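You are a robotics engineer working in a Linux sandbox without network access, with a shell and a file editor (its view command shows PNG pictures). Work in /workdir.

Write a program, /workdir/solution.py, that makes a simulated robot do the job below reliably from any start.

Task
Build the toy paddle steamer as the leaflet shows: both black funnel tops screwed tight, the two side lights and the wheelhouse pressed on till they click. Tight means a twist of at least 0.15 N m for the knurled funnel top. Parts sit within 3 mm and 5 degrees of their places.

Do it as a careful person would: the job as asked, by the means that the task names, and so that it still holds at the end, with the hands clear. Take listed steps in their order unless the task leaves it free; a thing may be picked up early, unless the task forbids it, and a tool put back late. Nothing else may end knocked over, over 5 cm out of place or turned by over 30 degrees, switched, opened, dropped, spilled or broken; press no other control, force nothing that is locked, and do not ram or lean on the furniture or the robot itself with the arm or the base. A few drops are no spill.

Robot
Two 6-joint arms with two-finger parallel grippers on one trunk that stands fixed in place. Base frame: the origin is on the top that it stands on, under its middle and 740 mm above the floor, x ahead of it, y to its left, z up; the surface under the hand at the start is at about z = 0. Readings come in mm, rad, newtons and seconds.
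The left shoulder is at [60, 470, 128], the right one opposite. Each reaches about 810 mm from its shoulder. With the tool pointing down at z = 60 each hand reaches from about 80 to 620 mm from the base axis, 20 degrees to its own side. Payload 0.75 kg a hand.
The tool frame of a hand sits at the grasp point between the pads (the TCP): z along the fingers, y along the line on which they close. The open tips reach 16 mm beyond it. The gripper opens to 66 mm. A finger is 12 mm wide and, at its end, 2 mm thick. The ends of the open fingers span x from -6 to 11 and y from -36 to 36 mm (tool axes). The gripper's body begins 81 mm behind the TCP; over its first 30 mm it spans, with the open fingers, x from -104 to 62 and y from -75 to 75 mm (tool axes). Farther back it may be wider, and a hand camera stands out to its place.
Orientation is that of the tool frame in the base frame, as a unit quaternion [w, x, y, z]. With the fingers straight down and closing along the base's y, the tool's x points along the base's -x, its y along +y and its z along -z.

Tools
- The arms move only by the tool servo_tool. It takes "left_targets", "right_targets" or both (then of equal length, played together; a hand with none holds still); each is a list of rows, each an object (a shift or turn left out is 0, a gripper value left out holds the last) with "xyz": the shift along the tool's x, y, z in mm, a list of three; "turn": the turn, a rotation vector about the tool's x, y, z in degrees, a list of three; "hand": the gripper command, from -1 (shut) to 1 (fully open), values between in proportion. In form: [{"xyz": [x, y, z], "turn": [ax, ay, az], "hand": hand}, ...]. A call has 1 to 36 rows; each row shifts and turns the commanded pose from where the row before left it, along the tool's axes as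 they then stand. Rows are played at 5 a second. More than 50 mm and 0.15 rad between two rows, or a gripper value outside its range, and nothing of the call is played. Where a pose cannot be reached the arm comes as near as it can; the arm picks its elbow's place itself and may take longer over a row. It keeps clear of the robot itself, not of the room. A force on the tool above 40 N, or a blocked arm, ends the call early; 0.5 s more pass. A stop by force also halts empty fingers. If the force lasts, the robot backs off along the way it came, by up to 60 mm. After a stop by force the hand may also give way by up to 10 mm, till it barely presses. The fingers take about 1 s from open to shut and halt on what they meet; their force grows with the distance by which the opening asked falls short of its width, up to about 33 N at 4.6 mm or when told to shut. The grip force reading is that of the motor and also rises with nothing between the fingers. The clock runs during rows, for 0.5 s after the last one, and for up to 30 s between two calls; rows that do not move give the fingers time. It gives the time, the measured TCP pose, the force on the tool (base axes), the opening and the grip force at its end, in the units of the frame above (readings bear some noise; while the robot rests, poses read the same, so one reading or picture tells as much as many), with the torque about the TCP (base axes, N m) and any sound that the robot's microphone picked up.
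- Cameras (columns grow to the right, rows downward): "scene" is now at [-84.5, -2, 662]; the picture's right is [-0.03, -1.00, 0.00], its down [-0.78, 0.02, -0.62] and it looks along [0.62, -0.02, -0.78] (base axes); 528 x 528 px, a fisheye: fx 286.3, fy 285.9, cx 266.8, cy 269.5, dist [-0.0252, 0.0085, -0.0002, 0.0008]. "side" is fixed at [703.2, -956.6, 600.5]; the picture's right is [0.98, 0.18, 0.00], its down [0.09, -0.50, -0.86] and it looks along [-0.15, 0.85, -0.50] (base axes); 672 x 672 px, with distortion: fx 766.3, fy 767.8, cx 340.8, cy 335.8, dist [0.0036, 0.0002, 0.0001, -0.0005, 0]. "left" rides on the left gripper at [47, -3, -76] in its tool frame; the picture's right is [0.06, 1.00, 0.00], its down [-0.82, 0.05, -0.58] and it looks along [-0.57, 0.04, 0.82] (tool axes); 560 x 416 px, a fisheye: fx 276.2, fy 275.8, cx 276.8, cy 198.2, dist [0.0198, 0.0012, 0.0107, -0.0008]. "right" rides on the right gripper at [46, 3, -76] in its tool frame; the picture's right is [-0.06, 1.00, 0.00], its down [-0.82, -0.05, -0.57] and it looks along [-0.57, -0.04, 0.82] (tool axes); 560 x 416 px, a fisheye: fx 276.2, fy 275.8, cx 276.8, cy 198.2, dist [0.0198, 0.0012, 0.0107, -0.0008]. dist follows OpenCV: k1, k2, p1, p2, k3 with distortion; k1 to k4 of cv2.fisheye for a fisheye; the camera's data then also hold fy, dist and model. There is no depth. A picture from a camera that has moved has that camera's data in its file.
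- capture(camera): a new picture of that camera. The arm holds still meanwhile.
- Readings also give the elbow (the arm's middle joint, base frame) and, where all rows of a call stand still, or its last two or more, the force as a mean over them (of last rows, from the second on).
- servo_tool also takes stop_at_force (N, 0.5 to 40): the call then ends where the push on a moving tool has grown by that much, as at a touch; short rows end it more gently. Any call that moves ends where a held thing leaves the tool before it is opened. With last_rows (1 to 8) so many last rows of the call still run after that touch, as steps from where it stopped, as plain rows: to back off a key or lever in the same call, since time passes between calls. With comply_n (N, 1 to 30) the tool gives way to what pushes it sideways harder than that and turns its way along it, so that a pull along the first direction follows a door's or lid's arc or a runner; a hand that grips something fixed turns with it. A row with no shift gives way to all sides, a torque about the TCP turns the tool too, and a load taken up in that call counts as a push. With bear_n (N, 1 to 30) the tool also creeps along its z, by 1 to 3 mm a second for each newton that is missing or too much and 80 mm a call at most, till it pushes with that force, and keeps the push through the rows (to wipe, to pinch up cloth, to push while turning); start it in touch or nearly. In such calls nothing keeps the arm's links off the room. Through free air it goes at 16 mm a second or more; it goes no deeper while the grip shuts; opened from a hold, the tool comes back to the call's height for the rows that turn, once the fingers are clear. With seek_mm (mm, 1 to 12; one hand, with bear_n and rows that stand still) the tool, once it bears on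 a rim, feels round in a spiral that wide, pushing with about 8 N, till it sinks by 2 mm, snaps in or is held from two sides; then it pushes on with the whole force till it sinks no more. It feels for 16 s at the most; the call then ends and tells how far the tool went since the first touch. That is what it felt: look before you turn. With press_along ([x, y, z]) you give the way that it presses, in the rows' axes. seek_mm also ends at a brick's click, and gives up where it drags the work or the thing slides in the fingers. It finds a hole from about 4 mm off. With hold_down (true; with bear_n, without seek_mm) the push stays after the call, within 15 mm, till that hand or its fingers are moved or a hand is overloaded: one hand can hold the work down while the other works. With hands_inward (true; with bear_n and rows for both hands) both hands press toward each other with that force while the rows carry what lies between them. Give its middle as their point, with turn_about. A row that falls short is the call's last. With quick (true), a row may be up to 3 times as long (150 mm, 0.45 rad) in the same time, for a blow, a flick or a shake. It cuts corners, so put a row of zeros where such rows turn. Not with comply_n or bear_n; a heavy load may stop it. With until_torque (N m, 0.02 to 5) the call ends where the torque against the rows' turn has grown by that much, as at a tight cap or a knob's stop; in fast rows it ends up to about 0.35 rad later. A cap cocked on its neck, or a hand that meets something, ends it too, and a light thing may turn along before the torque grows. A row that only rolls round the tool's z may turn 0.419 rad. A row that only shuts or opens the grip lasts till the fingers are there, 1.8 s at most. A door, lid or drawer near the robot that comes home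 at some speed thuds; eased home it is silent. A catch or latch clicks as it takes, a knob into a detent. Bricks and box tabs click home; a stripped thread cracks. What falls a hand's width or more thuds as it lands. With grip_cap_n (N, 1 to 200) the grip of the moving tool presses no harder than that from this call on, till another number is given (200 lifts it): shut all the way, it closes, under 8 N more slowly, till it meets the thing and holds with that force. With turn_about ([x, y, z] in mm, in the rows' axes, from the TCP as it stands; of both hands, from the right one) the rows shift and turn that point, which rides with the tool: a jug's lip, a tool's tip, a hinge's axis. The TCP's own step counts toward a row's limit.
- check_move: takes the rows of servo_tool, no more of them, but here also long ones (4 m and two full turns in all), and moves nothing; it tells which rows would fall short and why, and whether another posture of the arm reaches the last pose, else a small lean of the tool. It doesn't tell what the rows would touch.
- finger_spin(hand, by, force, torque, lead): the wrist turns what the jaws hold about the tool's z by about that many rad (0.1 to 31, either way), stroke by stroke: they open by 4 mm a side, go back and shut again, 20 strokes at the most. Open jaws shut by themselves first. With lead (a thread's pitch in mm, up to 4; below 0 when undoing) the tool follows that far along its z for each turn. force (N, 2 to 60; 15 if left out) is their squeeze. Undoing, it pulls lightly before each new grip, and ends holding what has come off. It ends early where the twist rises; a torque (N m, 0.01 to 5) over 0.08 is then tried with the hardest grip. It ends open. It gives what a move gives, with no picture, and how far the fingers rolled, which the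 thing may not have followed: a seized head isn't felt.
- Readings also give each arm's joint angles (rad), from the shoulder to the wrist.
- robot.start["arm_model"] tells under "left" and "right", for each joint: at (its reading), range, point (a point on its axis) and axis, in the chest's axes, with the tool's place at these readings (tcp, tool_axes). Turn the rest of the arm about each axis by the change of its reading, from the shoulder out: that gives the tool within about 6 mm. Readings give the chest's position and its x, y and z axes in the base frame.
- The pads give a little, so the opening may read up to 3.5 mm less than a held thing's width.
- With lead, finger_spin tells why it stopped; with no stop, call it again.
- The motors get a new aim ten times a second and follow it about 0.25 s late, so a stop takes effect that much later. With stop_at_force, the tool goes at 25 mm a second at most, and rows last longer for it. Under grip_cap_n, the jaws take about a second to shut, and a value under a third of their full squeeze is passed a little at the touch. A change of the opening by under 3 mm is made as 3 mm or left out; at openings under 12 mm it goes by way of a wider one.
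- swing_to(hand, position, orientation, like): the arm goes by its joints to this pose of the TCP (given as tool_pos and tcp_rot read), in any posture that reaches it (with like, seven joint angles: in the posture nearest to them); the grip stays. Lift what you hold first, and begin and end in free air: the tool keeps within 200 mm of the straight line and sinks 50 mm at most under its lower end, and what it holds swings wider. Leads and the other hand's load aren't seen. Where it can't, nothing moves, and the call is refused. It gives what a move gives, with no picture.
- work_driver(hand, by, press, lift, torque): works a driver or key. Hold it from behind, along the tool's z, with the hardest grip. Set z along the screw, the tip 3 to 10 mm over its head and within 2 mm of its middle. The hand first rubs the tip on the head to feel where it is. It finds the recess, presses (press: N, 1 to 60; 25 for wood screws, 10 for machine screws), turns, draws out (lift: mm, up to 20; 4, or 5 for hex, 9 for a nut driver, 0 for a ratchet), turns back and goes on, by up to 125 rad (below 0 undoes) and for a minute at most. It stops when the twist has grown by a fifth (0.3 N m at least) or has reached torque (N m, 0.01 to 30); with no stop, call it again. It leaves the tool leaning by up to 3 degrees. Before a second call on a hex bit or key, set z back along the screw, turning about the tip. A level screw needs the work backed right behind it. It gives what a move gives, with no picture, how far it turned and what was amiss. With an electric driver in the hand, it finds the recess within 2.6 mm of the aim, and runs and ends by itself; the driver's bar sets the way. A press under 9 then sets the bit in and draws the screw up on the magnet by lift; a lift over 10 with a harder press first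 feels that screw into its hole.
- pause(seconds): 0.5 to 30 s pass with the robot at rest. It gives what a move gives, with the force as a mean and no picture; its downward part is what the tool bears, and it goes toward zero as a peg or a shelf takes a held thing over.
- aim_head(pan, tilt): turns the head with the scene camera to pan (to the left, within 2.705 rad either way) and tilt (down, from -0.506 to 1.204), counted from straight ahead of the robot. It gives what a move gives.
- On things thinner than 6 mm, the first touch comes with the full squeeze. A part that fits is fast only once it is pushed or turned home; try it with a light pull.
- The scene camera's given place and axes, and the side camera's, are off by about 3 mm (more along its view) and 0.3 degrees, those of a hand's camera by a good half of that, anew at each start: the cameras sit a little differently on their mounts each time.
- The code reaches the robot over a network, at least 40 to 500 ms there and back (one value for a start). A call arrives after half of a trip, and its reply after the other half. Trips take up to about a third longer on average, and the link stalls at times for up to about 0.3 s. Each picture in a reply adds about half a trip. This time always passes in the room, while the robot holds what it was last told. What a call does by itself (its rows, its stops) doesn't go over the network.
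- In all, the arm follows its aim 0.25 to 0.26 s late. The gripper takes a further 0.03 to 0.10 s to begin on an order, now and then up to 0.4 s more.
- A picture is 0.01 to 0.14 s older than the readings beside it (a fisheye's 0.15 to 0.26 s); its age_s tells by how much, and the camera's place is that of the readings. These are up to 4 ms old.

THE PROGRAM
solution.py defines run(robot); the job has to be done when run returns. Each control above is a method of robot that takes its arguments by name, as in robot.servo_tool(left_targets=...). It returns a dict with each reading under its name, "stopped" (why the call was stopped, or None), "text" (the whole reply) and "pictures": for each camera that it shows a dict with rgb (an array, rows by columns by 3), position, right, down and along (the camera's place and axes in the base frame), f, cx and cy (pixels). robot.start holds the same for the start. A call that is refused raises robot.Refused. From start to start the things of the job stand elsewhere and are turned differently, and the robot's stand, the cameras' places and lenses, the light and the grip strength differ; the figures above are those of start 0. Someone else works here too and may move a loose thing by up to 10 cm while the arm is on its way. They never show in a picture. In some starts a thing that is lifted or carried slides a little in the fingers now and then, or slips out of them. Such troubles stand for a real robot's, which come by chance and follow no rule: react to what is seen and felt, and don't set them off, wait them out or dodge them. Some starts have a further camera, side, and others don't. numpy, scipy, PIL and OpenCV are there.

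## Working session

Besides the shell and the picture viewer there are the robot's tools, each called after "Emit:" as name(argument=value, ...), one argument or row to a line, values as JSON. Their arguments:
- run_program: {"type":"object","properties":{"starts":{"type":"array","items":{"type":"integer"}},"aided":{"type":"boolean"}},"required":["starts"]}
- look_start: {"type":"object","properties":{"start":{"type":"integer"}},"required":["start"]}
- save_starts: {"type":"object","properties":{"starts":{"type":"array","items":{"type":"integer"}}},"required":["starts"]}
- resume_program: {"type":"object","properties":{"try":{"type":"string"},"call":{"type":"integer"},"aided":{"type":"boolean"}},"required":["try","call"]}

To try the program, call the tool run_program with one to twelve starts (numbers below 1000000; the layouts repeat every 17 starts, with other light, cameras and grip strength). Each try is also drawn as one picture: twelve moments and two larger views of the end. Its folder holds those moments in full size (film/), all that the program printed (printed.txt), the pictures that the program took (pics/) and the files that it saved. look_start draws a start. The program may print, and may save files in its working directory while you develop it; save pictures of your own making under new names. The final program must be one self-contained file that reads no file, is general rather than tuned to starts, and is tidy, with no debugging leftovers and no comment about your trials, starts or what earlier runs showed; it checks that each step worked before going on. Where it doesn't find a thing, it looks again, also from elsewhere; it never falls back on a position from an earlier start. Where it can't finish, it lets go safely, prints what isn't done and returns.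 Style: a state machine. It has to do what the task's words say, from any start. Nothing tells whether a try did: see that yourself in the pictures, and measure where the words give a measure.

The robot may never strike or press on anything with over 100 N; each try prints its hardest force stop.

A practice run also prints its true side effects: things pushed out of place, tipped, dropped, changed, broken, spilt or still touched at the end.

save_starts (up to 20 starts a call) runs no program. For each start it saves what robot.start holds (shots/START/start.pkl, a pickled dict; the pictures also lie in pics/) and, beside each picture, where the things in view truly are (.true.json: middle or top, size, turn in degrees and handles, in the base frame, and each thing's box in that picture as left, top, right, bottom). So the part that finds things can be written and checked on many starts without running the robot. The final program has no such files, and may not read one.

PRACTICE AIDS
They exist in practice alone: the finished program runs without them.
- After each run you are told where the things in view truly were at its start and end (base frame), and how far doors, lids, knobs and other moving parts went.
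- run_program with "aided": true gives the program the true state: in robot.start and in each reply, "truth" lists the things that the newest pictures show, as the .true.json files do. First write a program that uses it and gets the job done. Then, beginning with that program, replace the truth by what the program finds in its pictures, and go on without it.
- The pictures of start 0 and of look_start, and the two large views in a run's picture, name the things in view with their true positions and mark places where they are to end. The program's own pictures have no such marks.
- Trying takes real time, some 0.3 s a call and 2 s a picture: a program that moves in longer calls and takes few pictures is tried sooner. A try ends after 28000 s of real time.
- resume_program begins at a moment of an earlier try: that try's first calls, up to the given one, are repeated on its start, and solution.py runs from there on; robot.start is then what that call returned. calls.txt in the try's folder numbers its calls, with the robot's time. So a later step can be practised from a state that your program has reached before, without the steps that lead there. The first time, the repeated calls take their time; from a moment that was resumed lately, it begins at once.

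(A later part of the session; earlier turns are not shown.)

```bash
cd /workdir/w; cat lg.sh; ./lg.sh 039_start84 635 672 all 230
```

```text
#!/bin/bash
# lg.sh RUN from to [all]
f=/workdir/runs/$1/dev.txt
if [ "$4" = all ]; then awk -F'[][ ]' -v a=$2 -v b=$3 '$2>=a && $2<=b' $f | cut -c1-${5:-170}
else awk -F'[][ ]' -v a=$2 -v b=$3 '$2>=a && $2<=b' $f | grep -v "   slide\|   travel\|   fingers\|   roll\|   push\|settled" | cut -c1-${4:-170}; fi
[635 1006]   look v117 right hull:0.75 deck:0.68 roof:0.70 redligh:0.79 greenli:0.61 bigtray:0.55
[635 1006]   seated True [0.  0.  0.1] 0.6
[635 1006] TICK_OFF roof try 1.0 h 0.1 [ 484.5 -227.2  -32.3]
[635 1006] CHOOSE aft funnel try 0.0 h -79.6 [ 484.5 -227.2  -32.3]
[635 1006]   course 16.0 (24, [array([ 484., -227.,  -32.]), array([412., -83.,  94.])]) cost 48.4 now 72.1 1.4s
[635 1006]   course 60.0 (59, [array([ 484., -227.,  -32.]), array([304., 337.,  10.])]) cost 14.5 now 72.1 1.5s
[635 1006]   towing hull right cost 8.9 lean 20 griptilt 20 w 9.1 at [ 508. -242.  106.] stop None (15, [array([ 484., -227.,  -32.]), array([496., -59., -32.])])
[635 1006] TOW aft funnel try 1.0 h -79.6 [ 484.5 -227.2  -32.3]
[636 1016]     travel r 13 at [ 497. -251.  154.] q [ 42  23 156  10 100 -43] off [0.2 1.6 6.3] bias [ 1 -3  5 -1  1 -3]
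[638 1017]   look v118 right hull:0.63 deck:0.56 roof:0.73 cabin:0.54 paddlew:0.59 greenli:0.63 smalltr:0.69 bigtray:0.61
[639 1019]     slide r by [  6.    4.4 -30.1] off [-0.7  0.6  1. ] ang 10 F [ 1.7 -0.2  4.1]
[639 1019]     settled 1.5 in 0 off [-0.7  0.6  1. ] ang 10
[640 1020]     slide r by [  5.3   3.6 -17.9] off [1.7 0.2 2.7] ang 7 F [-2.9 -1.1  1.9]
[641 1021]     settled 0.9 in 1 off [0.2 0.5 0.9] ang 3
[642 1022]     fingers 0.0 -> 8.3
[643 1024]     slide r by [-0. -0. 16.] off [ -3.6  -0.9 -10.6] ang 31 F [ -1.9  -2.5 -10.4]
[644 1025]     slide r by [ 3.5  1.1 10.2] off [-2.2 -0.8 -7.6] ang 20 F [  1.5   1.2 -11.7]
[645 1026]     slide r by [2.2 0.8 7.6] off [-1.4 -0.3 -3.4] ang 10 F [  3.   -0.3 -11.8]
[645 1026]     settled 2 in 2 off [-1.4 -0.3 -3.4] ang 10
[646 1034]     travel r 35 at [521. -76. 123.] q [ 71  69  92  -1 117 -10] off [ 0.3 -2.5  0.8] bias [ -2 -14  -4   6  -3  -3]
[646 1034]     settled 2 in 0 off [ 0.4 -2.6  0.7] ang 3
[647 1034]     slide r by [ -0.4   2.6 -10.7] off [ 1.7 -0.4 -0.1] ang 4 F [ 2.   0.6 -0.6]
[647 1034]     settled 2 in 1 off [ 1.7 -0.4 -0.1] ang 4
[648 1036]     slide r by [-0. -0. -8.] off [1.7 1.4 2.9] ang 7 F [1.7 0.5 0.5] touch
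[649 1037]     push 0 moved [-0.   0.5  0.1] F [-0.2  0.4 -4.9]
[650 1038]     fingers 17.8 -> 18.4
[651 1040]     slide r by [-11.6 -10.9  42.1] off [ 1.  -1.   4.7] ang 7 F [ 2.2  2.7 -4.2]
[653 1041]   look v119 right hull:0.63 deck:0.51 roof:0.75 cabin:0.28! paddlew:0.73 forefun:0.60 aftfunn:0.77 captain:0.62 afttop:0.96 greenli:0.59 foretop:0.91 smalltr:0.67
[653 1041] CHOOSE aft funnel try 0.0 h -79.3 [499.  -57.1 -31.7]
[653 1041]   course 16.0 (24, [array([499., -57., -32.]), array([415., -81.,  94.])]) cost 48.0 now 71.4 1.7s
[653 1041]   course 60.0 (46, [array([499., -57., -32.]), array([283., 315.,  22.])]) cost 14.1 now 71.4 1.7s
[653 1041]   towing hull left cost 9.1 lean 30 griptilt 30 w 9.1 at [474. -41. 106.] stop None (46, [array([499., -57., -32.]), array([283., 315.,  22.])])
[653 1041] TOW aft funnel try 1.0 h -79.3 [499.  -57.1 -31.7]
[654 1050]     travel r 12 at [ 358. -465.  242.] q [  0 -22 176   0 157   0] off [0.1 1.  4.4] bias [ 1 -9  4  2 -5 -2]
[655 1053]     travel l 15 at [459. -25. 143.] q [-91  71  85   4 105  -9] off [-0.2  0.  -2.1] bias [  4 -11  23  -2 -13   5]
[657 1054]   look v120 left hull:0.71 deck:0.71 roof:0.83 cabin:0.40! redligh:0.70 bigtray:0.75 smalltr:0.48
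[658 1056]     slide l by [  9.6 -10.  -21.3] off [-0.2 -0.2 -1.5] ang 9 F [-11.5  15.3  -3.2]
[658 1056]     settled 1.5 in 0 off [-0.2 -0.2 -1.5] ang 9
[659 1058]     slide l by [  6.4  -6.3 -14.1] off [ 3.6  2.7 -2.1] ang 10 F [-12.8  14.6  -3.1]
[660 1058]     slide l by [-3.6 -2.7  2.1] off [-0.1 -1.3 -0.3] ang 4 F [ 12.5 -16.3   0.1]
[662 1060]     settled 0.9 in 3 off [ 0.1  0.9 -0.5] ang 13
[663 1061]     fingers 0.0 -> 8.3
[664 1065]     slide l by [-0. -0. 60.] off [ -2.3   1.  -12.8] ang 31 F [-16.4  19.5 -11. ]
[665 1066]     slide l by [ 2.2 -0.8 12.6] off [ -0.7  -0.1 -14.3] ang 29 F [ 20.5 -25.6  -1.6]
[666 1067]     slide l by [ 0.7  0.1 14.3] off [ -0.2  -0.6 -11.3] ang 21 F [ 15.1 -20.1  -5.7]
[666 1067]     settled 2 in 2 off [ -0.2  -0.6 -11.3] ang 21
[667 1068]    !! servo_tool stopped in row 2 (left hand): the force on the tool passed its limit at 40 N (the readings are from after the stop); the commanded pose is now the measured one []
[668 1069]     fix_aim
[669 1071]     slide l by [ -0.   -0.  -28.4] off [-0.   1.4  9.5] ang 24 F [ 13.7 -18.4  -1.4] touch
[669 1071] SETBACK stopped in row 2 (left hand): the force on the tool passed its limit at 40 N (the readings are from after the stop); the commanded pose is now the measured one
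[669 1071] RECOVER aft funnel try 0.0 h -79.2 [494.5 -53.7 -32.1]
[670 1072]     push 0 moved [-0.4  0.5 -3.3] F [ 17.3 -22.8  -3. ]
[671 1073]     fingers 18.0 -> 18.4
[672 1075]     slide l by [-15.3  16.   39.2] off [ 1.4  2.3 16. ] ang 42 F [ 11.8 -15.    2.2]
[672 1075] CHOOSE aft funnel try 0.0 h -79.2 [494.5 -53.7 -32.1]
[672 1075]   course 16.0 (22, [array([494., -54., -32.]), array([ 422., -102.,   88.])]) cost 48.0 now 70.6 1.5s
[672 1075]   course 60.0 (43, [array([494., -54., -32.]), array([278., 318.,  16.])]) cost 14.5 now 70.6 1.7s
[672 1075]   towing hull right cost 3.5 lean 30 griptilt 30 w 9.1 at [517. -69. 141.] stop None (22, [array([494., -54., -32.]), array([ 422., -102.,   88.])])
[672 1075] TOW aft funnel try 1.0 h -79.2 [494.5 -53.7 -32.1]
```

```bash
cd /workdir/src; wc -l *.py; cat k_harbour.py
```

```text
   118 a_math.py
   143 b_colour.py
   208 c_shape.py
    87 d_edges.py
   191 e_parts.py
   106 f_belief.py
   173 g_arm.py
   343 h_see.py
    77 h_tumble.py
    98 i_world.py
   272 j_plan.py
   170 k_harbour.py
   189 l_drive.py
   568 m_job.py
  2743 total


# ---------------------------------------------------------------------------
# Where the hull should lie for the arms to work on it, and how to move it there
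# ---------------------------------------------------------------------------

STATION_SPACING = np.array([12, 12, rad(6)])
TOWING_ERROR, LEAST_ROOM, ELBOW_ROOM = 6.0, 4.0, 45.0

# The hull is carried just off the table, or at a higher cost over the trays; with each
# height go the levels at which its way has to be free.
LOW, HIGH = 16.0, 60.0
MOVING_COSTS = {LOW: 2.5, HIGH: 8.0}
LEVELS = {LOW: (3, 16, 30), HIGH: (56, 72, 90, 130, 180)}


def footprint():
    """Points that cover the hull from above."""
    half = np.array([(-153, 0), (-153, 24), (-143, 42), (-88, 50), (80, 50), (117, 43), (140, 33), (165, 16), (175, 0)])
    side = np.vstack([np.linspace(a, b, 2 + int(norm(b - a) / 14)) for a, b in zip(half, half[1:])])
    points = np.vstack([np.multiply(mirrored(side), scale) for scale in ((1, 1), (0.92, 0.6), (0.9, 0.2))])
    return np.pad(np.unique(points, axis=0), ((0, 0), (0, 1)))


FOOTPRINT = footprint()
EASEL_BACK = Shape(Block([(x, y, z) for x, z in ((0, 0), (188, 0), (44, 260)) for y in (-210, 210)], UNSEEN, spacing=30))


class Harbour:
    """The free space round the hull."""

    def __init__(self, world):
        self.world = world
        self.now = station(world.hull.pose())
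        self.others = world.placed(*world.family(world.hull))
        xs, ys = np.arange(0.0, 900, 3), np.arange(-750.0, 751, 3)
        placed = self.others + [(EASEL_BACK, world.things["easel"].pose())] + [(FOOT, arm.shoulder) for arm in world.arms]
        self.free = {height: gaps(placed, np.stack(grid(xs, ys, levels), -1), 0).reshape(len(xs), len(ys), -1).min(2)
                     for height, levels in LEVELS.items()}

    def room(self, stations, height=LOW):
        free, rooms = self.free[height], []
        for part in np.array_split(stations, 1 + len(stations) // 5000):
            cells = np.rint((apply(station_poses(part), FOOTPRINT)[..., :2] + (0, 750)) / 3).astype(int)
            cells = np.clip(cells, 0, np.subtract(free.shape, 1))
            rooms.append(free[cells[..., 0], cells[..., 1]].min(-1))
        return np.concatenate(rooms)

    def hindrance(self, arm, points, leans, margins, sweep):
        """How much the furniture is in the way of an arm that reaches for each point, and of its hand's sweep."""
        _, first, back = np.unique(points[:, :2] // 20 @ (1000, 1), return_index=True, return_inverse=True)
        points, leans = points[first], leans[first]
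        tools = pose(points) @ turn(2, heading(points - arm.shoulder[:3, 3])) @ turn(1, -leans) @ DOWN
        centres = np.concatenate([arm.link_centres(arm.angles(tools)), backed(tools, 110)[:, None, :3, 3]], 1)
        furniture = [thing.placed() for thing in self.world.known() if thing.kind in FURNITURE]
        gap = gaps(furniture, centres, np.r_[LINK_RADII, sweep]).min(1)
        return np.clip(4 - (gap[back] - margins) / 3, 0, 14)

    def step_costs(self, stations, step):
        """About how hard a step is with the hull at each station, by how far the hand would have to lean."""
        world, thing, screwed = self.world, self.world.things[step.part], step.fastening == SCREWED
        pinch = (thing.kind.grips[thing.kind.dislikes.argmin()] @ pose((PAD_MIDDLE, 0, 13)))[:3, 3]
        seated = apply(inverse(world.hull.pose()) @ world.seat(step), pinch)
        points = apply(station_poses(stations), seated[None])[:, 0]
        wrist_height = seated[2] + max(step.slide + 12, HULL.hover) + 85
        upright_reach = np.sqrt(588 ** 2 - wrist_height ** 2) - 15 * screwed
        costs, margins = [], TOWING_ERROR * (stations != self.now).any(1)
        for arm in world.arms:
            out = points - arm.shoulder[:3, 3]
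            reach = np.hypot(out[:, 0], out[:, 1])
            beyond = np.maximum(reach + margins - upright_reach, 0)
            share = np.abs(np.cos(heading(out) - stations[:, 2])) if thing.kind.large else 1
            cost = (beyond / {SCREWED: 5, PRESSED: 60}.get(step.fastening, 10 + 85 * share)) ** 2
            cost += (np.maximum(290 - reach, 0) / 70) ** 2
            cost += self.hindrance(arm, points + 13 * UP, np.minimum(beyond / HAND, 1), margins, 125 if screwed else 80)
            foreign = thing.found and thing.pose()[1, 3] * arm.side < 0
            costs.append(cost + foreign * RESTAGING_COST * (10 if thing.kind is MAST else 2))
        return np.min(costs, 0)

    def costs(self, stations, steps):
        """The steps of the present stage count in full, the next one most."""
        stage = HULL_STEPS if steps[0] in HULL_STEPS else TOPSIDE_STEPS
        costs = [self.step_costs(stations, step) for step in steps]
        return 0.3 * costs[0] + sum(np.minimum(cost, 14) if step in stage else 0.15 * np.minimum(cost, 6)
                                    for step, cost in zip(steps, costs))

    def elbowing(self, stations, steps):
        """How much the hull at each station would be in the way of the hand that picks up the steps' parts."""
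        parts = [self.world.things[step.part] for step in steps if (step in HULL_STEPS) == (steps[0] in HULL_STEPS)]
        cost = np.zeros(len(stations))
        for part in [part for part in parts if part.found and part.parent is None and not part.kind.large]:
            x, y, _ = apply(inverse(station_poses(stations)), apply(part.pose(), part.kind.shape.centre)[None])[:, 0].T
            gap = np.hypot(np.maximum(np.abs(x) - 120, 0), y) - 50 - part.kind.shape.high[0]
            cost += np.clip((ELBOW_ROOM - gap) / 12, 0, 3) ** 2 / 3
        return cost

    def plan(self, planner, steps, stalled):
        """A grip on the hull and the poses to take it through, if a station is much better for the steps.

        After a tow that has stalled, the dearer of the two heights comes first.
        """
        present = self.costs(self.now[None], steps)[0] + planner.restless * self.elbowing(self.now[None], steps[:1])[0]
        courses = [self.course(steps, height) for height, cost in MOVING_COSTS.items() if cost < present]
        for cost, course, height in sorted(courses, key=lambda option: option[0], reverse=stalled):
            carry, course = self.towing(planner, course, height) if cost < present else (None, None)
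            if carry:
                return carry, raised(station_poses(course), LOW if self.room(course[2:]).min() > LEAST_ROOM else height)
        return None, None

    def course(self, steps, height):
        """The cost of the best station that the hull can get to at a height, the stations on its way, and the height."""
        spans = [np.arange(round((low - at) / spacing), round((high - at) / spacing) + 1) for at, spacing, low, high
                 in zip(self.now, STATION_SPACING, (min(250, self.now[0]), min(-360, self.now[1])),
                        (max(620, self.now[0]), max(360, self.now[1])))]
        cells = np.stack(grid(*spans, np.arange(60)), -1)
        stations = self.now + cells * STATION_SPACING
        room, berths = self.room(stations, height), self.room(stations)
        away = np.linalg.norm(np.c_[cells[:, :2], (cells[:, 2] + 30) % 60 - 30], axis=1)
        start = away.argmin()
        passable = room > np.minimum(LEAST_ROOM, room[start] - 1 + 2 * away)
        numbers = np.where(passable, np.arange(len(cells)), -1).reshape(len(spans[0]), len(spans[1]), 60)
        numbers = np.pad(numbers, ((1, 1), (1, 1), (0, 0)), constant_values=-1)
        toll = 1 + tightness(room) + (berths < LEAST_ROOM)
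        edges = []
        for move in np.stack(grid(*[(-1, 0, 1)] * 3), -1)[:13]:
            others = np.roll(numbers, move, (0, 1, 2))
            a, b = (v[(numbers >= 0) & (others >= 0)] for v in (numbers, others))
            edges.append((norm(move * STATION_SPACING * (1, 1, 450)) * (toll[a] + toll[b]) / 2, a, b))
        lengths, a, b = map(np.concatenate, zip(*edges))
        graph = coo_matrix((lengths, (a, b)), shape=(len(cells), len(cells)))
        ways, before = dijkstra(graph, directed=False, indices=start, return_predecessors=True)
        ends = np.flatnonzero((ways < np.inf) & (away >= 2) & (berths > LEAST_ROOM))
        if not ends.size:
            return np.inf, None, height
        costs = self.costs(stations[ends], steps) + self.elbowing(stations[ends], steps)
        costs += ways[ends] / 500 + tightness(berths[ends]) / 3
        route = [ends[costs.argmin()]]
        while route[-1] != start:
            route.append(before[route[-1]])
        course = stations[route[::-1]]
        course[:, 2] = np.unwrap(course[:, 2])
        for _ in range(6):
            smooth = (course[:-2] + 2 * course[1:-1] + course[2:]) / 4
            better = self.room(smooth, height) >= np.minimum(self.room(course[1:-1], height), 12)
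            course[1:-1][better] = smooth[better]
        return costs.min() + MOVING_COSTS[height], course, height

    def towing(self, planner, course, height):
        """The grip that can follow the course farthest, and the part of the course that it follows."""
        hull, best = self.world.hull, (BRUSHING_COST, None, None)
        left = np.arange(len(course))[::-1, None]
        berths = (self.room(course) > LEAST_ROOM) & (np.arange(len(course)) >= 2)
        for arm in self.world.arms:
            costs = planner.grip_costs(arm, hull, hull.pose(), SPARE_TO_TAKE, max(25, height))[0]
            able = np.flatnonzero(costs < BRUSHING_COST)
            tools, widths = station_poses(course)[:, None] @ HULL.grips[able], HULL.widths[able]
            along = planner.rate(arm, [raised(tools, height)], widths, SPARE_TO_LEAVE, self.others)
            leaving = planner.rate(arm, [tools, backed(tools, HULL.hover)], widths, SPARE_TO_LEAVE, self.others)
            totals = np.maximum(np.maximum.accumulate(along), leaving) + 7 * left / len(course) + 2 * (left > 0)
            totals[~berths] = np.inf
            onward = np.full(len(costs), np.inf)
            onward[able] = totals.min(0)
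            carry = Carry(arm, hull, costs[None], onward)
            if carry.cost < best[0]:
                best = carry.cost, carry, course[:1 + totals[:, (costs + onward)[able].argmin()].argmin()]
        return best[1:]


def tightness(room):
    return (np.maximum(16 - room, 0) / 4) ** 2
```

```bash
cd /workdir/src; cat g_arm.py j_plan.py
```

```text
# ---------------------------------------------------------------------------
# The arms: kinematics, bulk, and what is known of their errors
# ---------------------------------------------------------------------------

UPPER_ARM, FOREARM, HAND = np.array([59.5, 0, 300]), 300.0, 199.8
LOWEST = np.array([-2.2, -1.7, 0.45, -2.9, 0.3, -2.9])
HIGHEST = np.array([2.2, 1.17, 2.9, 2.9, 2.08, 2.9])
STIFFNESS = np.array([43, 265, 227, 10.4, 90, 10.4]) * 1000
WANDER = sigmas(0.5, 0.0018)
FULL_OPENING = 66.0
TIP = np.array([PAD_MIDDLE, 0, 16])


def chain(q):
    """The frames of the six joints and of the tool, from the shoulder."""
    frames, T = [], np.eye(4)
    links = [(0, 0, 0), (0, 0, 0), UPPER_ARM, (0, 0, FOREARM), (0, 0, 0), (0, 0, 0)]
    for joint, (axis, link) in enumerate(zip((2, 1, 1, 2, 1, 2), links)):
        T = T @ pose(link) @ turn(axis, q[..., joint])
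        frames.append(T)
    return frames + [T @ pose((0, 0, HAND))]


def wrist_reach(q):
    """How far the wrist is in front of the arm's upright axis."""
    return (UPPER_ARM[0] * np.cos(q[..., 1]) + UPPER_ARM[2] * np.sin(q[..., 1])
            + FOREARM * np.sin(q[..., 1] + q[..., 2]))


def joint_twists(frames):
    """Each joint's motion as a twist about the origin, one column for each."""
    axes = np.array([T[:3, axis] for T, axis in zip(frames, (2, 1, 1, 2, 1, 2))])
    return np.hstack([np.cross([T[:3, 3] for T in frames[:6]], axes), axes]).T


def solve(T):
    """Joint angles for tool poses given from the shoulder; the elbow is straight where they are too far."""
    wrist = T[..., :3, 3] - HAND * T[..., :3, 2]
    upper, crook = norm(UPPER_ARM), np.arctan2(UPPER_ARM[0], UPPER_ARM[2])
    bend = np.arccos(np.clip(((wrist ** 2).sum(-1) - upper ** 2 - FOREARM ** 2) / (2 * upper * FOREARM), -1, 1))
    swivel = heading(wrist)
    shoulder = (np.arctan2(np.hypot(wrist[..., 0], wrist[..., 1]), wrist[..., 2]) - crook
                - np.arctan2(FOREARM * np.sin(bend), upper + FOREARM * np.cos(bend)))
    M = turn(1, -shoulder - bend - crook) @ turn(2, -swivel) @ T
    return np.stack([swivel, shoulder, bend + crook, np.arctan2(M[..., 1, 2], M[..., 0, 2]),
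                     np.arccos(np.clip(M[..., 2, 2], -1, 1)), np.arctan2(M[..., 2, 1], -M[..., 2, 0])], -1)


# A finger's sections: (z, least x, most x, inner y, outer y), with y counted from the opening.
FINGER = np.array([(16, -1.6, 8.6, 0, 0.1), (-14, -12.7, 14.2, 3.1, 14.5), (-40, -22.3, 19.1, 5.7, 27),
                   (-46, -27.5, 27, 6.6, 28.5), (-81, -22, 25, 8, 28.5)])
HAND_BOXES = [((-25, 22), (-75, 75), (-108, -81)), ((-38, 18), (-30, 30), (-170, -87)),
              ((-22, 22), (-32, 32), (-222, -170)), ((-114, -61), (-23, 23), (-139, -93)),
              ((-65, -35), (-12, 12), (-135, -112)), ((42, 62), (-10, 10), (-94, -74)),
              ((20, 50), (-10, 10), (-110, -88))]


def finger_blocks(side, opening, tip_paint, margin):
    corners = [[(x, side * (y + opening / 2), row[0]) for x in row[1:3] for y in row[3:]] for row in FINGER]
    return [Block(corners[0] + corners[1], tip_paint, margin=margin, spacing=1),
            Block(corners[1] + corners[2], UNSEEN, margin=margin, spacing=20),
            Block(corners[2] + corners[3] + corners[4], UNSEEN, margin=2 * margin, spacing=20)]


def hand_balls():
    """Balls (x, y, z, radius, side) that cover the hand; a side of +1 or -1 moves with that finger."""
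    balls = []
    for z in (15.4, 11, 5, -2, -10, -19, -29, -40, -52, -68):
        low, high, inner, outer = (np.interp(-z, -FINGER[:, 0], FINGER[:, k]) for k in range(1, 5))
        radius = max(1, (outer - inner) / 2)
        for x in np.linspace(low + radius, high - radius, 2 if z > 6 else 3):
            balls += [(x, side * (inner + radius), z - max(0, z + radius - 16), radius, side) for side in (-1, 1)]
    for spans in HAND_BOXES:
        half = min(14, *((high - low) / 2 for low, high in spans))
        steps = [np.linspace(low + half, high - half, int((high - low) / (1.7 * half) + 0.3)) for low, high in spans]
        balls += [(*centre, 1.2 * half, 0) for centre in zip(*grid(*steps))]
    return np.array(balls)


BALLS = hand_balls()
PALM = Shape(*(box(*spans, UNSEEN, spacing=30) for spans in HAND_BOXES))
FINGERS = {side: Shape(*finger_blocks(side, 0, UNSEEN, 0.6)) for side in (-1, 1)}
OPEN_FINGERS = Shape(*finger_blocks(-1, FULL_OPENING, BLACK, 0), *finger_blocks(1, FULL_OPENING, BLACK, 0))
LINK = Shape(rod(36, -30, 320, UNSEEN, spacing=30))
FOOT = Shape(rod(115, -128, -100, UNSEEN, spacing=30), rod(70, -100, 40, UNSEEN, spacing=30))
UPPER_BALLS = np.array([(0, 0, z, 24) for z in range(80, 241, 32)] + [(5, 0, 290, 50), (55, 0, 300, 55)], float)
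FORE_BALLS = np.array([(0, 0, z, 36) for z in (60, 100, 140, 180, 220, 260, 300)], float)
LINK_RADII = np.r_[UPPER_BALLS[:, 3], FORE_BALLS[:, 3]] + 8


def hand_centres(opening):
    """The balls' centres in the tool's frame, for one opening or for many."""
    return BALLS[:, :3] + np.multiply.outer(opening, np.outer(BALLS[:, 4], [0, 0.5, 0]))


class Joints(Frame):
    """The tool's pose from the shoulder: joint angles as read, plus unknown offsets."""

    def __init__(self, belief, base):
        super().__init__(belief, base, sigma=np.array([0.025, 0.025, 0.03, 0.05, 0.05, 0.05]))
        self.read, self.offset = np.zeros(6), np.zeros(6)

    def own_slope(self, above):
        return joint_twists([above @ T for T in chain(self.read + self.offset)])

    def nudge(self, change):
        self.offset = self.offset + change
        self.local = chain(self.read + self.offset)[6]


class Arm:
    """Where an arm, its tool and its camera truly are; angles are counted as the motors read them."""

    def __init__(self, belief, name, start):
        self.name, self.side = name, 1 if name == "left" else -1
        self.shoulder = pose((60, 470 * self.side, 128))
        self.base = Frame(belief, None, self.shoulder, sigmas(5, 0.01))
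        self.joints = Joints(belief, self.base)
        self.tool = Frame(belief, self.joints, sigma=WANDER)
        mount = inverse(self.read_pose(start)) @ camera_pose(start["pictures"][name])
        self.camera = Frame(belief, self.tool, mount, sigmas(2, 0.005))
        self.mount = mount
        self.held, self.calibrated = None, False
        self.note(start)

    def read_pose(self, reply):
        w, x, y, z = reply[self.name + "_tcp_rot"]
        return pose(reply[self.name + "_tool_pos"], Rotation.from_quat([x, y, z, w]).as_matrix())

    def note(self, reply):
        self.width, self.readings = reply[self.name + "_width"], reply[self.name + "_joint angles"]
        self.force = reply[self.name + "_ft_force"]
        self.note_pose(self.read_pose(reply))

    def note_pose(self, read_pose):
        """Takes a new reading; what the arm's model misses is forgotten as the posture changes."""
        q = solve(inverse(self.shoulder) @ read_pose)
        kept = np.exp(-(norm(q - self.joints.read) / 0.5) ** 1.3)
        self.joints.read = q
        self.joints.nudge(0)
        tool, cov = self.tool, self.tool.belief.cov
        tool.local = nudged(np.eye(4), kept * difference(tool.local, np.eye(4)))
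        cov[tool.span] *= kept
        cov[:, tool.span] *= kept
        tool.loosen(WANDER * np.sqrt(1 - kept ** 2))

    @property
    def q(self):
        return self.joints.read

    def angles(self, T):
        """The readings at which the tool truly has these poses."""
        return solve(inverse(self.base.local) @ T @ inverse(self.tool.local)) - self.joints.offset

    def frames(self, q):
        """The true frames of the upper arm, the forearm and the tool at these readings."""
        frames = chain(q + self.joints.offset)
        return [self.base.local @ T for T in (frames[1], frames[2], frames[6] @ self.tool.local)]

    def link_centres(self, q):
        upper, fore, _ = self.frames(q)
        return np.concatenate([apply(upper, UPPER_BALLS[:, :3]), apply(fore, FORE_BALLS[:, :3])], -2)

    def leeway(self, q):
        """How far these postures are from the nearest end of a joint, or from a straight elbow."""
        return np.minimum(np.minimum(q - LOWEST, HIGHEST - q).min(-1), q[..., 2] + self.joints.offset[2] - 0.4)

    def placed(self):
        upper, fore, tool = self.frames(self.q)
        return [(FOOT, self.shoulder), (LINK, upper), (LINK, fore), (PALM, tool)] + [
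            (shape, tool @ pose((0, side * self.width / 2, 0))) for side, shape in FINGERS.items()]


# ---------------------------------------------------------------------------
# Planning: postures, paths, grips and places to set things down
# ---------------------------------------------------------------------------

HAND_RADII = BALLS[:, 3] + np.interp(-BALLS[:, 2], (-5, 80), (0, 4))
BODY_RADII = np.r_[HAND_RADII, LINK_RADII]
PARKED = solve(pose((300, 0, 110)) @ DOWN)
LIFT, DRAW_IN = np.array([0, -1, 0, 0, 1, 0]), np.array([0, -1, 1, 0, 0, 0])
ASCENTS, DETOURS = (0, 35, 70, 110, 160), np.array([(0, 0), (0.15, 0), (0, 0.35), (0.2, 0.5), (0.4, 0.8)])
SPARE_TO_TAKE, SPARE_TO_LEAVE = 10.0, 8.0
WORST_COST, RESTAGING_COST, SHUNNING_COST, BRUSHING_COST = 9.0, 3.5, 6.0, 100.0
RUN_UP, RAKES = 8.0, (25.0, 45.0, 70.0)


def opened(width, spare):
    return np.minimum(width + spare, FULL_OPENING)


def awkwardness(arm, q, care=0):
    """How little the arm likes these postures; infinite where it cannot take them.

    Work that needs care is best done upright, with no load on the soft roll joint of the forearm.
    """
    lean = np.arccos(np.clip(-chain(q + arm.joints.offset)[6][..., 2, 2], -1, 1))
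    cost = ((np.maximum(0.8 - q[..., 2], 0) / 0.25) ** 2 + (0.6 + care) * q[..., 3] ** 2 + (q[..., 5] / 3) ** 2
            + (np.maximum(0.7 - q[..., 4], 0) / 0.3) ** 2 + (np.maximum(q[..., 4] - 1.9, 0) / 0.15) ** 2
            + (np.maximum(np.abs(q[..., 5]) - 2.6, 0) / 0.2) ** 2 + (1.8 + care / 2) * lean ** 2
            + (np.maximum(220 - wrist_reach(q), 0) / 35) ** 2)
    return np.where(arm.leeway(q) > 0, cost, np.inf)


def crowding(gap):
    """The cost of the gaps that the balls of a hand leave; no move is planned that would brush against something."""
    graze = np.maximum(0.8 - gap.min(-1), 0)
    cost = np.minimum(0.25 * np.exp(-np.maximum(gap, 0) / 2.5).sum(-1), 4) + 3 * graze + BRUSHING_COST * (graze > 2)
    return np.where(graze < 4.5, cost, np.inf)


def densely(corners, spacing=7.0):
    """Postures along straight lines between the corners, about so many mm apart."""
    legs = [np.linspace(a, b, 2 + int(norm((b - a) * (600, 600, 400, 250, 250, 120)) / spacing))[1:]
            for a, b in zip(corners, corners[1:])]
    return np.vstack([corners[0]] + legs)


def ascent(arm, q, height):
    """Postures that raise the tool straight up, and lean it outward where the arm would not reach."""
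    T = arm.frames(q)[2]
    axis = unit(np.cross(T[:3, 3] - arm.shoulder[:3, 3], UP))
    heights, leans = np.meshgrid(np.linspace(0, height, 1 + int(np.ceil(height / 15))), np.arange(0, 1, 0.02), indexing="ij")
    options = arm.angles(nudged(T, np.concatenate([heights[..., None] * UP, leans[..., None] * axis], -1)))
    able = options[..., 2] > min(0.7, q[2]) - 0.01
    postures = options[np.arange(len(options)), able.argmax(1)]
    return np.vstack([q, postures[(arm.leeway(postures) > 0) & able.any(1)]])


class Carry:
    """How to take a thing, and where to set it down on the way if it cannot go straight to its seat."""

    def __init__(self, arm, thing, costs, onward, stop=None):
        total = costs + onward
        same, number = np.unravel_index(total.argmin(), total.shape)
        self.arm, self.thing, self.stop, self.cost = arm, thing, stop, total.min()
        self.grip, self.width = thing.kind.same[same] @ thing.kind.grips[number], thing.kind.widths[number]


class Planner:
    """Chooses the cheapest moves.

    It shuns tool poses at which a grip has failed; when restless, it also blurs the costs to find other moves.
    """

    def __init__(self, world):
        self.world = world
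        self.shunned, self.restless, self.random = [], 0, np.random.default_rng(0)

    def balls(self, arm, q, opening):
        return np.concatenate([apply(arm.frames(q)[2], hand_centres(opening)), arm.link_centres(q)], -2)

    def gaps(self, centres, radii, placed, most=12.0):
        return np.minimum(gaps(placed, centres, radii, most), centres[..., 2] - radii)

    def rate(self, arm, stages, widths, spare, placed, care=0):
        """The cost of each of many moves through the stages; they grip at the first, and look from the last."""
        q = arm.angles(np.array(stages))
        cost = awkwardness(arm, q, care).max(0)
        able = cost < WORST_COST
        q, widths = q[:, able], np.broadcast_to(widths, cost.shape)[able]
        closing = [self.balls(arm, q[:1], opened(widths, share * spare)) for share in (0, 0.5)]
        centres = np.concatenate([self.balls(arm, q, opened(widths, spare))] + closing)
        cost[able] += crowding(self.gaps(centres, BODY_RADII, placed).min(0))
        for T in self.shunned:
            unlike = np.abs(inverse(T) @ stages[0] - np.eye(4))
            cost += SHUNNING_COST * (unlike[..., 2, 2] < 0.04) * (unlike[..., 0, 1] < 0.2) * (unlike[..., :3, 3].max(-1) < 10)
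        sight = apply(stages[-1][able], np.linspace(arm.mount[:3, 3], TIP, 10)[:-1])
        cost[able] += 0.2 * (12 - np.maximum(gaps(placed, sight, 0, 12.0).min(-1), 0))
        return np.where(able, cost + self.restless * self.random.random(cost.shape) ** 0.3, np.inf)

    def rate_visits(self, arm, thing, tools, widths, spare, rise, care):
        """The cost of backing off from each tool pose, and of rising from it."""
        stages = [tools, backed(tools, 20), backed(tools, thing.kind.hover), raised(tools, rise / 2), raised(tools, rise)]
        return self.rate(arm, stages, widths, spare, self.world.placed(thing), care)

    def grip_costs(self, arm, thing, T, spare, rise, care=0, tilt=np.eye(4)):
        """The costs of a thing's grips when it is at a pose, for each of its poses that look the same."""
        kind = thing.kind
        own = gaps([(kind.shape, np.eye(4))], apply(kind.grips, hand_centres(opened(kind.widths, spare))), HAND_RADII)
        tools = (T @ kind.same @ tilt)[:, None] @ kind.grips
        costs = self.rate_visits(arm, thing, tools, kind.widths, spare, rise, care)
        return costs + np.where(own.min(1) > 1, kind.dislikes / 2, np.inf)

    def rise(self, thing):
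        """How far a thing has to be lifted to be clear of whatever it lies in."""
        heights = np.arange(0, 150, 5.0)
        points = apply(raised(thing.pose(), heights), thing.kind.probes)
        near = gaps(self.world.placed(thing), points, 0).min(1) < 9
        return max(25.0, heights[near].max(initial=0) + 5)

    def seat_costs(self, arm, step):
        """The least cost of seating a step's part, for each of its grips."""
        thing, seat = self.world.things[step.part], self.world.seat(step)
        costs = np.min([self.grip_costs(arm, thing, raised(seat, drop), SPARE_TO_LEAVE, step.slide + 12 - drop, step.care).min(0)
                        + drop / 8 for drop in {0, step.drop / 2, step.drop}], 0)
        return np.where((thing.kind.grips[:, 2, 2] < -0.999) | (step.fastening != SCREWED), costs, np.inf)

    def stops(self, thing):
        """Poses in which a thing could be set down for a new grip, near either arm and between them.

        They keep well within the table, which is at least as wide as the arms' feet are apart.
        """
        x, y = grid(np.arange(330, 620, 20), np.arange(-520, 521, 20))
        reach = np.array([np.hypot(x - arm.shoulder[0, 3], y - arm.shoulder[1, 3]) for arm in self.world.arms])
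        way = np.hypot(x - thing.pose()[0, 3], y - thing.pose()[1, 3])
        found = []
        for rest in thing.kind.rests:
            for yaw in [0] if thing.kind.round and rest[2, 2] > 0.5 else rad(np.arange(0, 360, 45)):
                poses = pose(np.c_[x, y, 0 * x]) @ turn(2, yaw) @ rest
                probes = thing.kind.probes[::1 + len(thing.kind.probes) // 25]
                room = gaps(self.world.placed(thing), apply(poses, probes), 0, 60.0).min(1)
                for unhandy in (*np.abs(reach - 400), reach.max(0)):
                    cost = np.where(room > 20, 0.3 * unhandy + 0.05 * way - room, np.inf)
                    found += [poses[cost.argmin()]] * bool(cost.min() < np.inf)
        return found

    def carry(self, step):
        """The first leg of the cheapest way to bring a step's part to its seat; None if there is none."""
        arms, thing = self.world.arms, self.world.things[step.part]
        here = [self.grip_costs(arm, thing, thing.pose(), SPARE_TO_TAKE, self.rise(thing)) for arm in arms]
        seat = np.array([self.seat_costs(arm, step) for arm in arms])
        options = [Carry(arm, thing, here[n], seat[n]) for n, arm in enumerate(arms)]
        stands_alone = thing.kind != MAST and thing.parent is None
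        if min(option.cost for option in options) > RESTAGING_COST + 1 and seat.min() < BRUSHING_COST and stands_alone:
            stops = self.stops(thing)
            leaving = np.array([[np.min([self.grip_costs(arm, thing, stop, SPARE_TO_LEAVE, 25, 0, tilt).min(0) + cost
                                         for tilt, cost in thing.kind.landings(stop)], 0) for arm in arms] for stop in stops])
            taking = np.array([[self.grip_costs(arm, thing, stop, SPARE_TO_TAKE, 25).min(0) for arm in arms] for stop in stops])
            onward = (taking + seat).min((1, 2))
            onward = np.minimum(onward, ((taking[:, None] + leaving).min((2, 3)) + onward).min(1) + RESTAGING_COST)
            options += [Carry(arm, thing, here[n], leaving[k, n] + onward[k] + RESTAGING_COST, stop)
                        for k, stop in enumerate(stops) for n, arm in enumerate(arms)]
        best = min(options, key=lambda option: option.cost)
        return best if best.cost < BRUSHING_COST else None

    def raking(self, thing):
        """An arm, a tool pose from which its shut fingertips sweep a thing to where it can be gripped, and the sweep."""
        arms, placed = self.world.arms, self.world.placed(thing)
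        points, middle = (apply(thing.pose(), own) for own in (thing.kind.probes, thing.kind.shape.centre))
        swing, lean, bite = grid(rad([-30, 0, 30]), rad(np.arange(0, 56, 9)), (4, 8, 12))
        best = BRUSHING_COST, None, None, None
        for bearing, length in zip(*grid(rad(np.arange(0, 360, 20)), RAKES)):
            way = turn(2, bearing)[:3, 0]
            room = gaps(placed, apply(pose(np.outer(np.linspace(5, length, 8), way) + 2 * UP), points), 0).min(1)
            if room.min() < -1:
                continue
            swept = pose(length * way) @ thing.pose()
            grip = min(self.grip_costs(arm, thing, swept, SPARE_TO_TAKE, 25).min() for arm in arms)
            behind = ((middle - points) @ way).max() + RUN_UP
            tips = middle - behind * way + np.outer(points[:, 2].max() - middle[2] - bite, UP)
            for arm in arms:
                out = middle - arm.shoulder[:3, 3]
                starts = pose(tips) @ turn(2, heading(out) + swing) @ turn(1, -lean) @ DOWN @ pose(-TIP - (4, 0, 0))
                sweep = [pose(far * way - 1.5 * UP) @ starts for far in np.r_[0:18:3, np.linspace(18, RUN_UP + length, 4)]]
                cost = self.rate(arm, [starts, raised(starts, 35)], 0, 0, self.world.placed()) + self.rate(arm, sweep, 0, 0, placed)
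                cost += min(grip, 20) + 2 * way @ unit(out) - room[-1] / 6 + length / 25 - bite / 3
                if cost.min() < best[0]:
                    best = cost.min(), arm, starts[cost.argmin()], (RUN_UP + length) * way
        return best[1:]

    def placings(self, arm, goals, rise, care):
        """Of goals for the held thing, each a pose, a tilt from it and a cost, the few that suit the hand best."""
        thing = arm.held
        options = [(T @ same, tilt, cost) for T, tilt, cost in goals for same in thing.kind.same]
        poses, tilts, costs = map(np.array, zip(*options))
        costs = costs + self.rate_visits(arm, thing, poses @ tilts @ inverse(thing.local), arm.width, SPARE_TO_LEAVE, rise, care)
        return [(poses[k], tilts[k]) for k in np.argsort(costs)[:6] if costs[k] < np.inf]

    def viewpoint(self, point, distance, tried=(), arms=None):
        """An arm and a tool pose for a clear look at a point, unlike the camera places already tried."""
        best = np.inf, None, None
        placed = self.world.placed()
        for arm in arms or self.world.arms:
            swing, lean, far = grid(rad(np.arange(-60, 61, 20)), rad(np.arange(0, 56, 9)), distance * np.array([1, 1.3]))
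            azimuth = heading(point - arm.shoulder[:3, 3]) + swing
            tools = backed(pose(point) @ turn(2, azimuth) @ turn(1, -lean) @ DOWN, far)
            q = arm.angles(tools)
            eyes = (tools @ arm.camera.local)[:, :3, 3]
            cost = awkwardness(arm, q) + far / distance + np.where(eyes[:, 0] > 150, 0, np.inf)
            cost += np.where(self.gaps(self.balls(arm, q, FULL_OPENING), BODY_RADII, placed, 25.0).min(1) > 20, 0, np.inf)
            for eye in tried:
                cost += 4 * np.exp(-(np.linalg.norm(eyes - eye, axis=1) / 70) ** 2)
            for k in np.flatnonzero(cost < np.inf):
                sight = point - eyes[k]
                cost[k] += 3 * (Hits(placed, eyes[k], unit(sight)[None]).depth[0] < norm(sight) - 40)
            if cost.min() < best[0]:
                best = cost.min(), arm, tools[cost.argmin()]
        return best[1:]

    def peek(self, arm, over):
        """A tool pose near one over the boat, from which the held part hides less of the boat."""
        world, thing = self.world, arm.held
        shift, spin = grid(np.arange(-80, 81, 20.0), np.arange(-0.9, 1, 0.3))
        twists = np.c_[np.outer(shift, world.hull.pose()[:3, 1]), np.outer(spin, UP)]
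        stages = [nudged(over, share * twists) for share in (0.5, 1)]
        placed = world.placed(thing)
        cost = 0.3 * self.rate(arm, stages, arm.width, 0, placed) + np.abs(shift) / 150 + np.abs(spin) / 3
        room = gaps(placed, apply(np.array(stages) @ thing.local, thing.kind.probes), 0).min((0, 2))
        points = apply(inverse(stages[-1] @ arm.mount) @ world.hull.pose(), HULL.probes)
        rays = unit(points).reshape(-1, 3)
        near = [(shape, inverse(arm.camera.pose()) @ T) for shape, T in [thing.placed()] + arm.placed()[-2:]]
        shown = (Hits(near, np.zeros(3), rays).body < 0) & (rays[:, 2] > 0.7) & (np.abs(rays[:, 1]) < 0.62)
        worth = (shown.reshape(len(shift), -1) / (points ** 2).sum(2)).sum(1)
        return stages[-1][np.where(room > 6, cost - np.log(worth + 1e-6), np.inf).argmin()]

    def path(self, arm, goal, opening):
        """Postures, one for each row, that take an arm and its load to a goal; slow where it is tight."""
        world = self.world
        load = [arm.held] if arm.held else []
        placed = world.placed(*load) + world.other(arm).placed()
        floor = 40 if world.things["mast"].found else 100
        radii = np.r_[BODY_RADII, np.full(sum(len(thing.kind.probes) for thing in load), 2.0)]
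        lowest = np.where(radii > 30, 0, radii + floor)
        best = -np.inf, None
        for up, down, detour in sorted(zip(*grid(ASCENTS, ASCENTS, range(len(DETOURS)))), key=lambda k: np.dot(k, (1, 1, 60))):
            up, down = (densely(ascent(arm, q, height)) for q, height in ((arm.q, up), (goal, down)))
            aside = np.clip(np.array([up[-1], down[-1]]) + DETOURS[detour] @ [LIFT, DRAW_IN], LOWEST - 0.05, HIGHEST)
            q = np.vstack([up, densely([up[-1], *aside, down[-1]]), down[::-1]])
            if wrist_reach(q).min() < min(100, *wrist_reach(q[[0, -1]])):
                continue
            tools = arm.frames(q)[2]
            centres = np.concatenate([self.balls(arm, q, opening)]
                                     + [apply(tools @ thing.local, thing.kind.probes) for thing in load], 1)
            clear = gaps(placed, centres, radii, 60.0).min(1)
            gap = np.minimum(clear, (centres[..., 2] - lowest).min(1))
            steps = np.linalg.norm(np.diff(centres, axis=0), axis=2).max(1)
            way = np.r_[0, np.cumsum(steps)]
            needed = np.minimum(18, np.minimum(gap[0] + 0.15 * way, gap[-1] + 0.15 * (way[-1] - way)) - 2.5)
            upright = np.r_[:len(up), -len(down):0]
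            needed[upright] = np.minimum(needed[upright], 4)
            margin = (gap - needed).min()
            if margin > best[0] and clear.min() > min(3, clear[0], clear[-1]) - 2.5:
                best = margin, q, tools, steps / (9 + 0.6 * np.maximum(gap[1:], 0))
            if best[0] >= 0:
                break
        if best[0] < -12:
            return None
        _, q, tools, rows = best
        turns = np.linalg.norm(rotvec(tools[1:, :3, :3] @ np.swapaxes(tools[:-1, :3, :3], 1, 2)), axis=1)
        clock = np.r_[0, np.cumsum(np.maximum(rows, turns / 0.125) + 1e-6)]
        ticks = np.linspace(0, clock[-1], 2 + int(clock[-1]))[1:]
        return np.array([np.interp(ticks, clock, angles) for angles in q.T]).T
```

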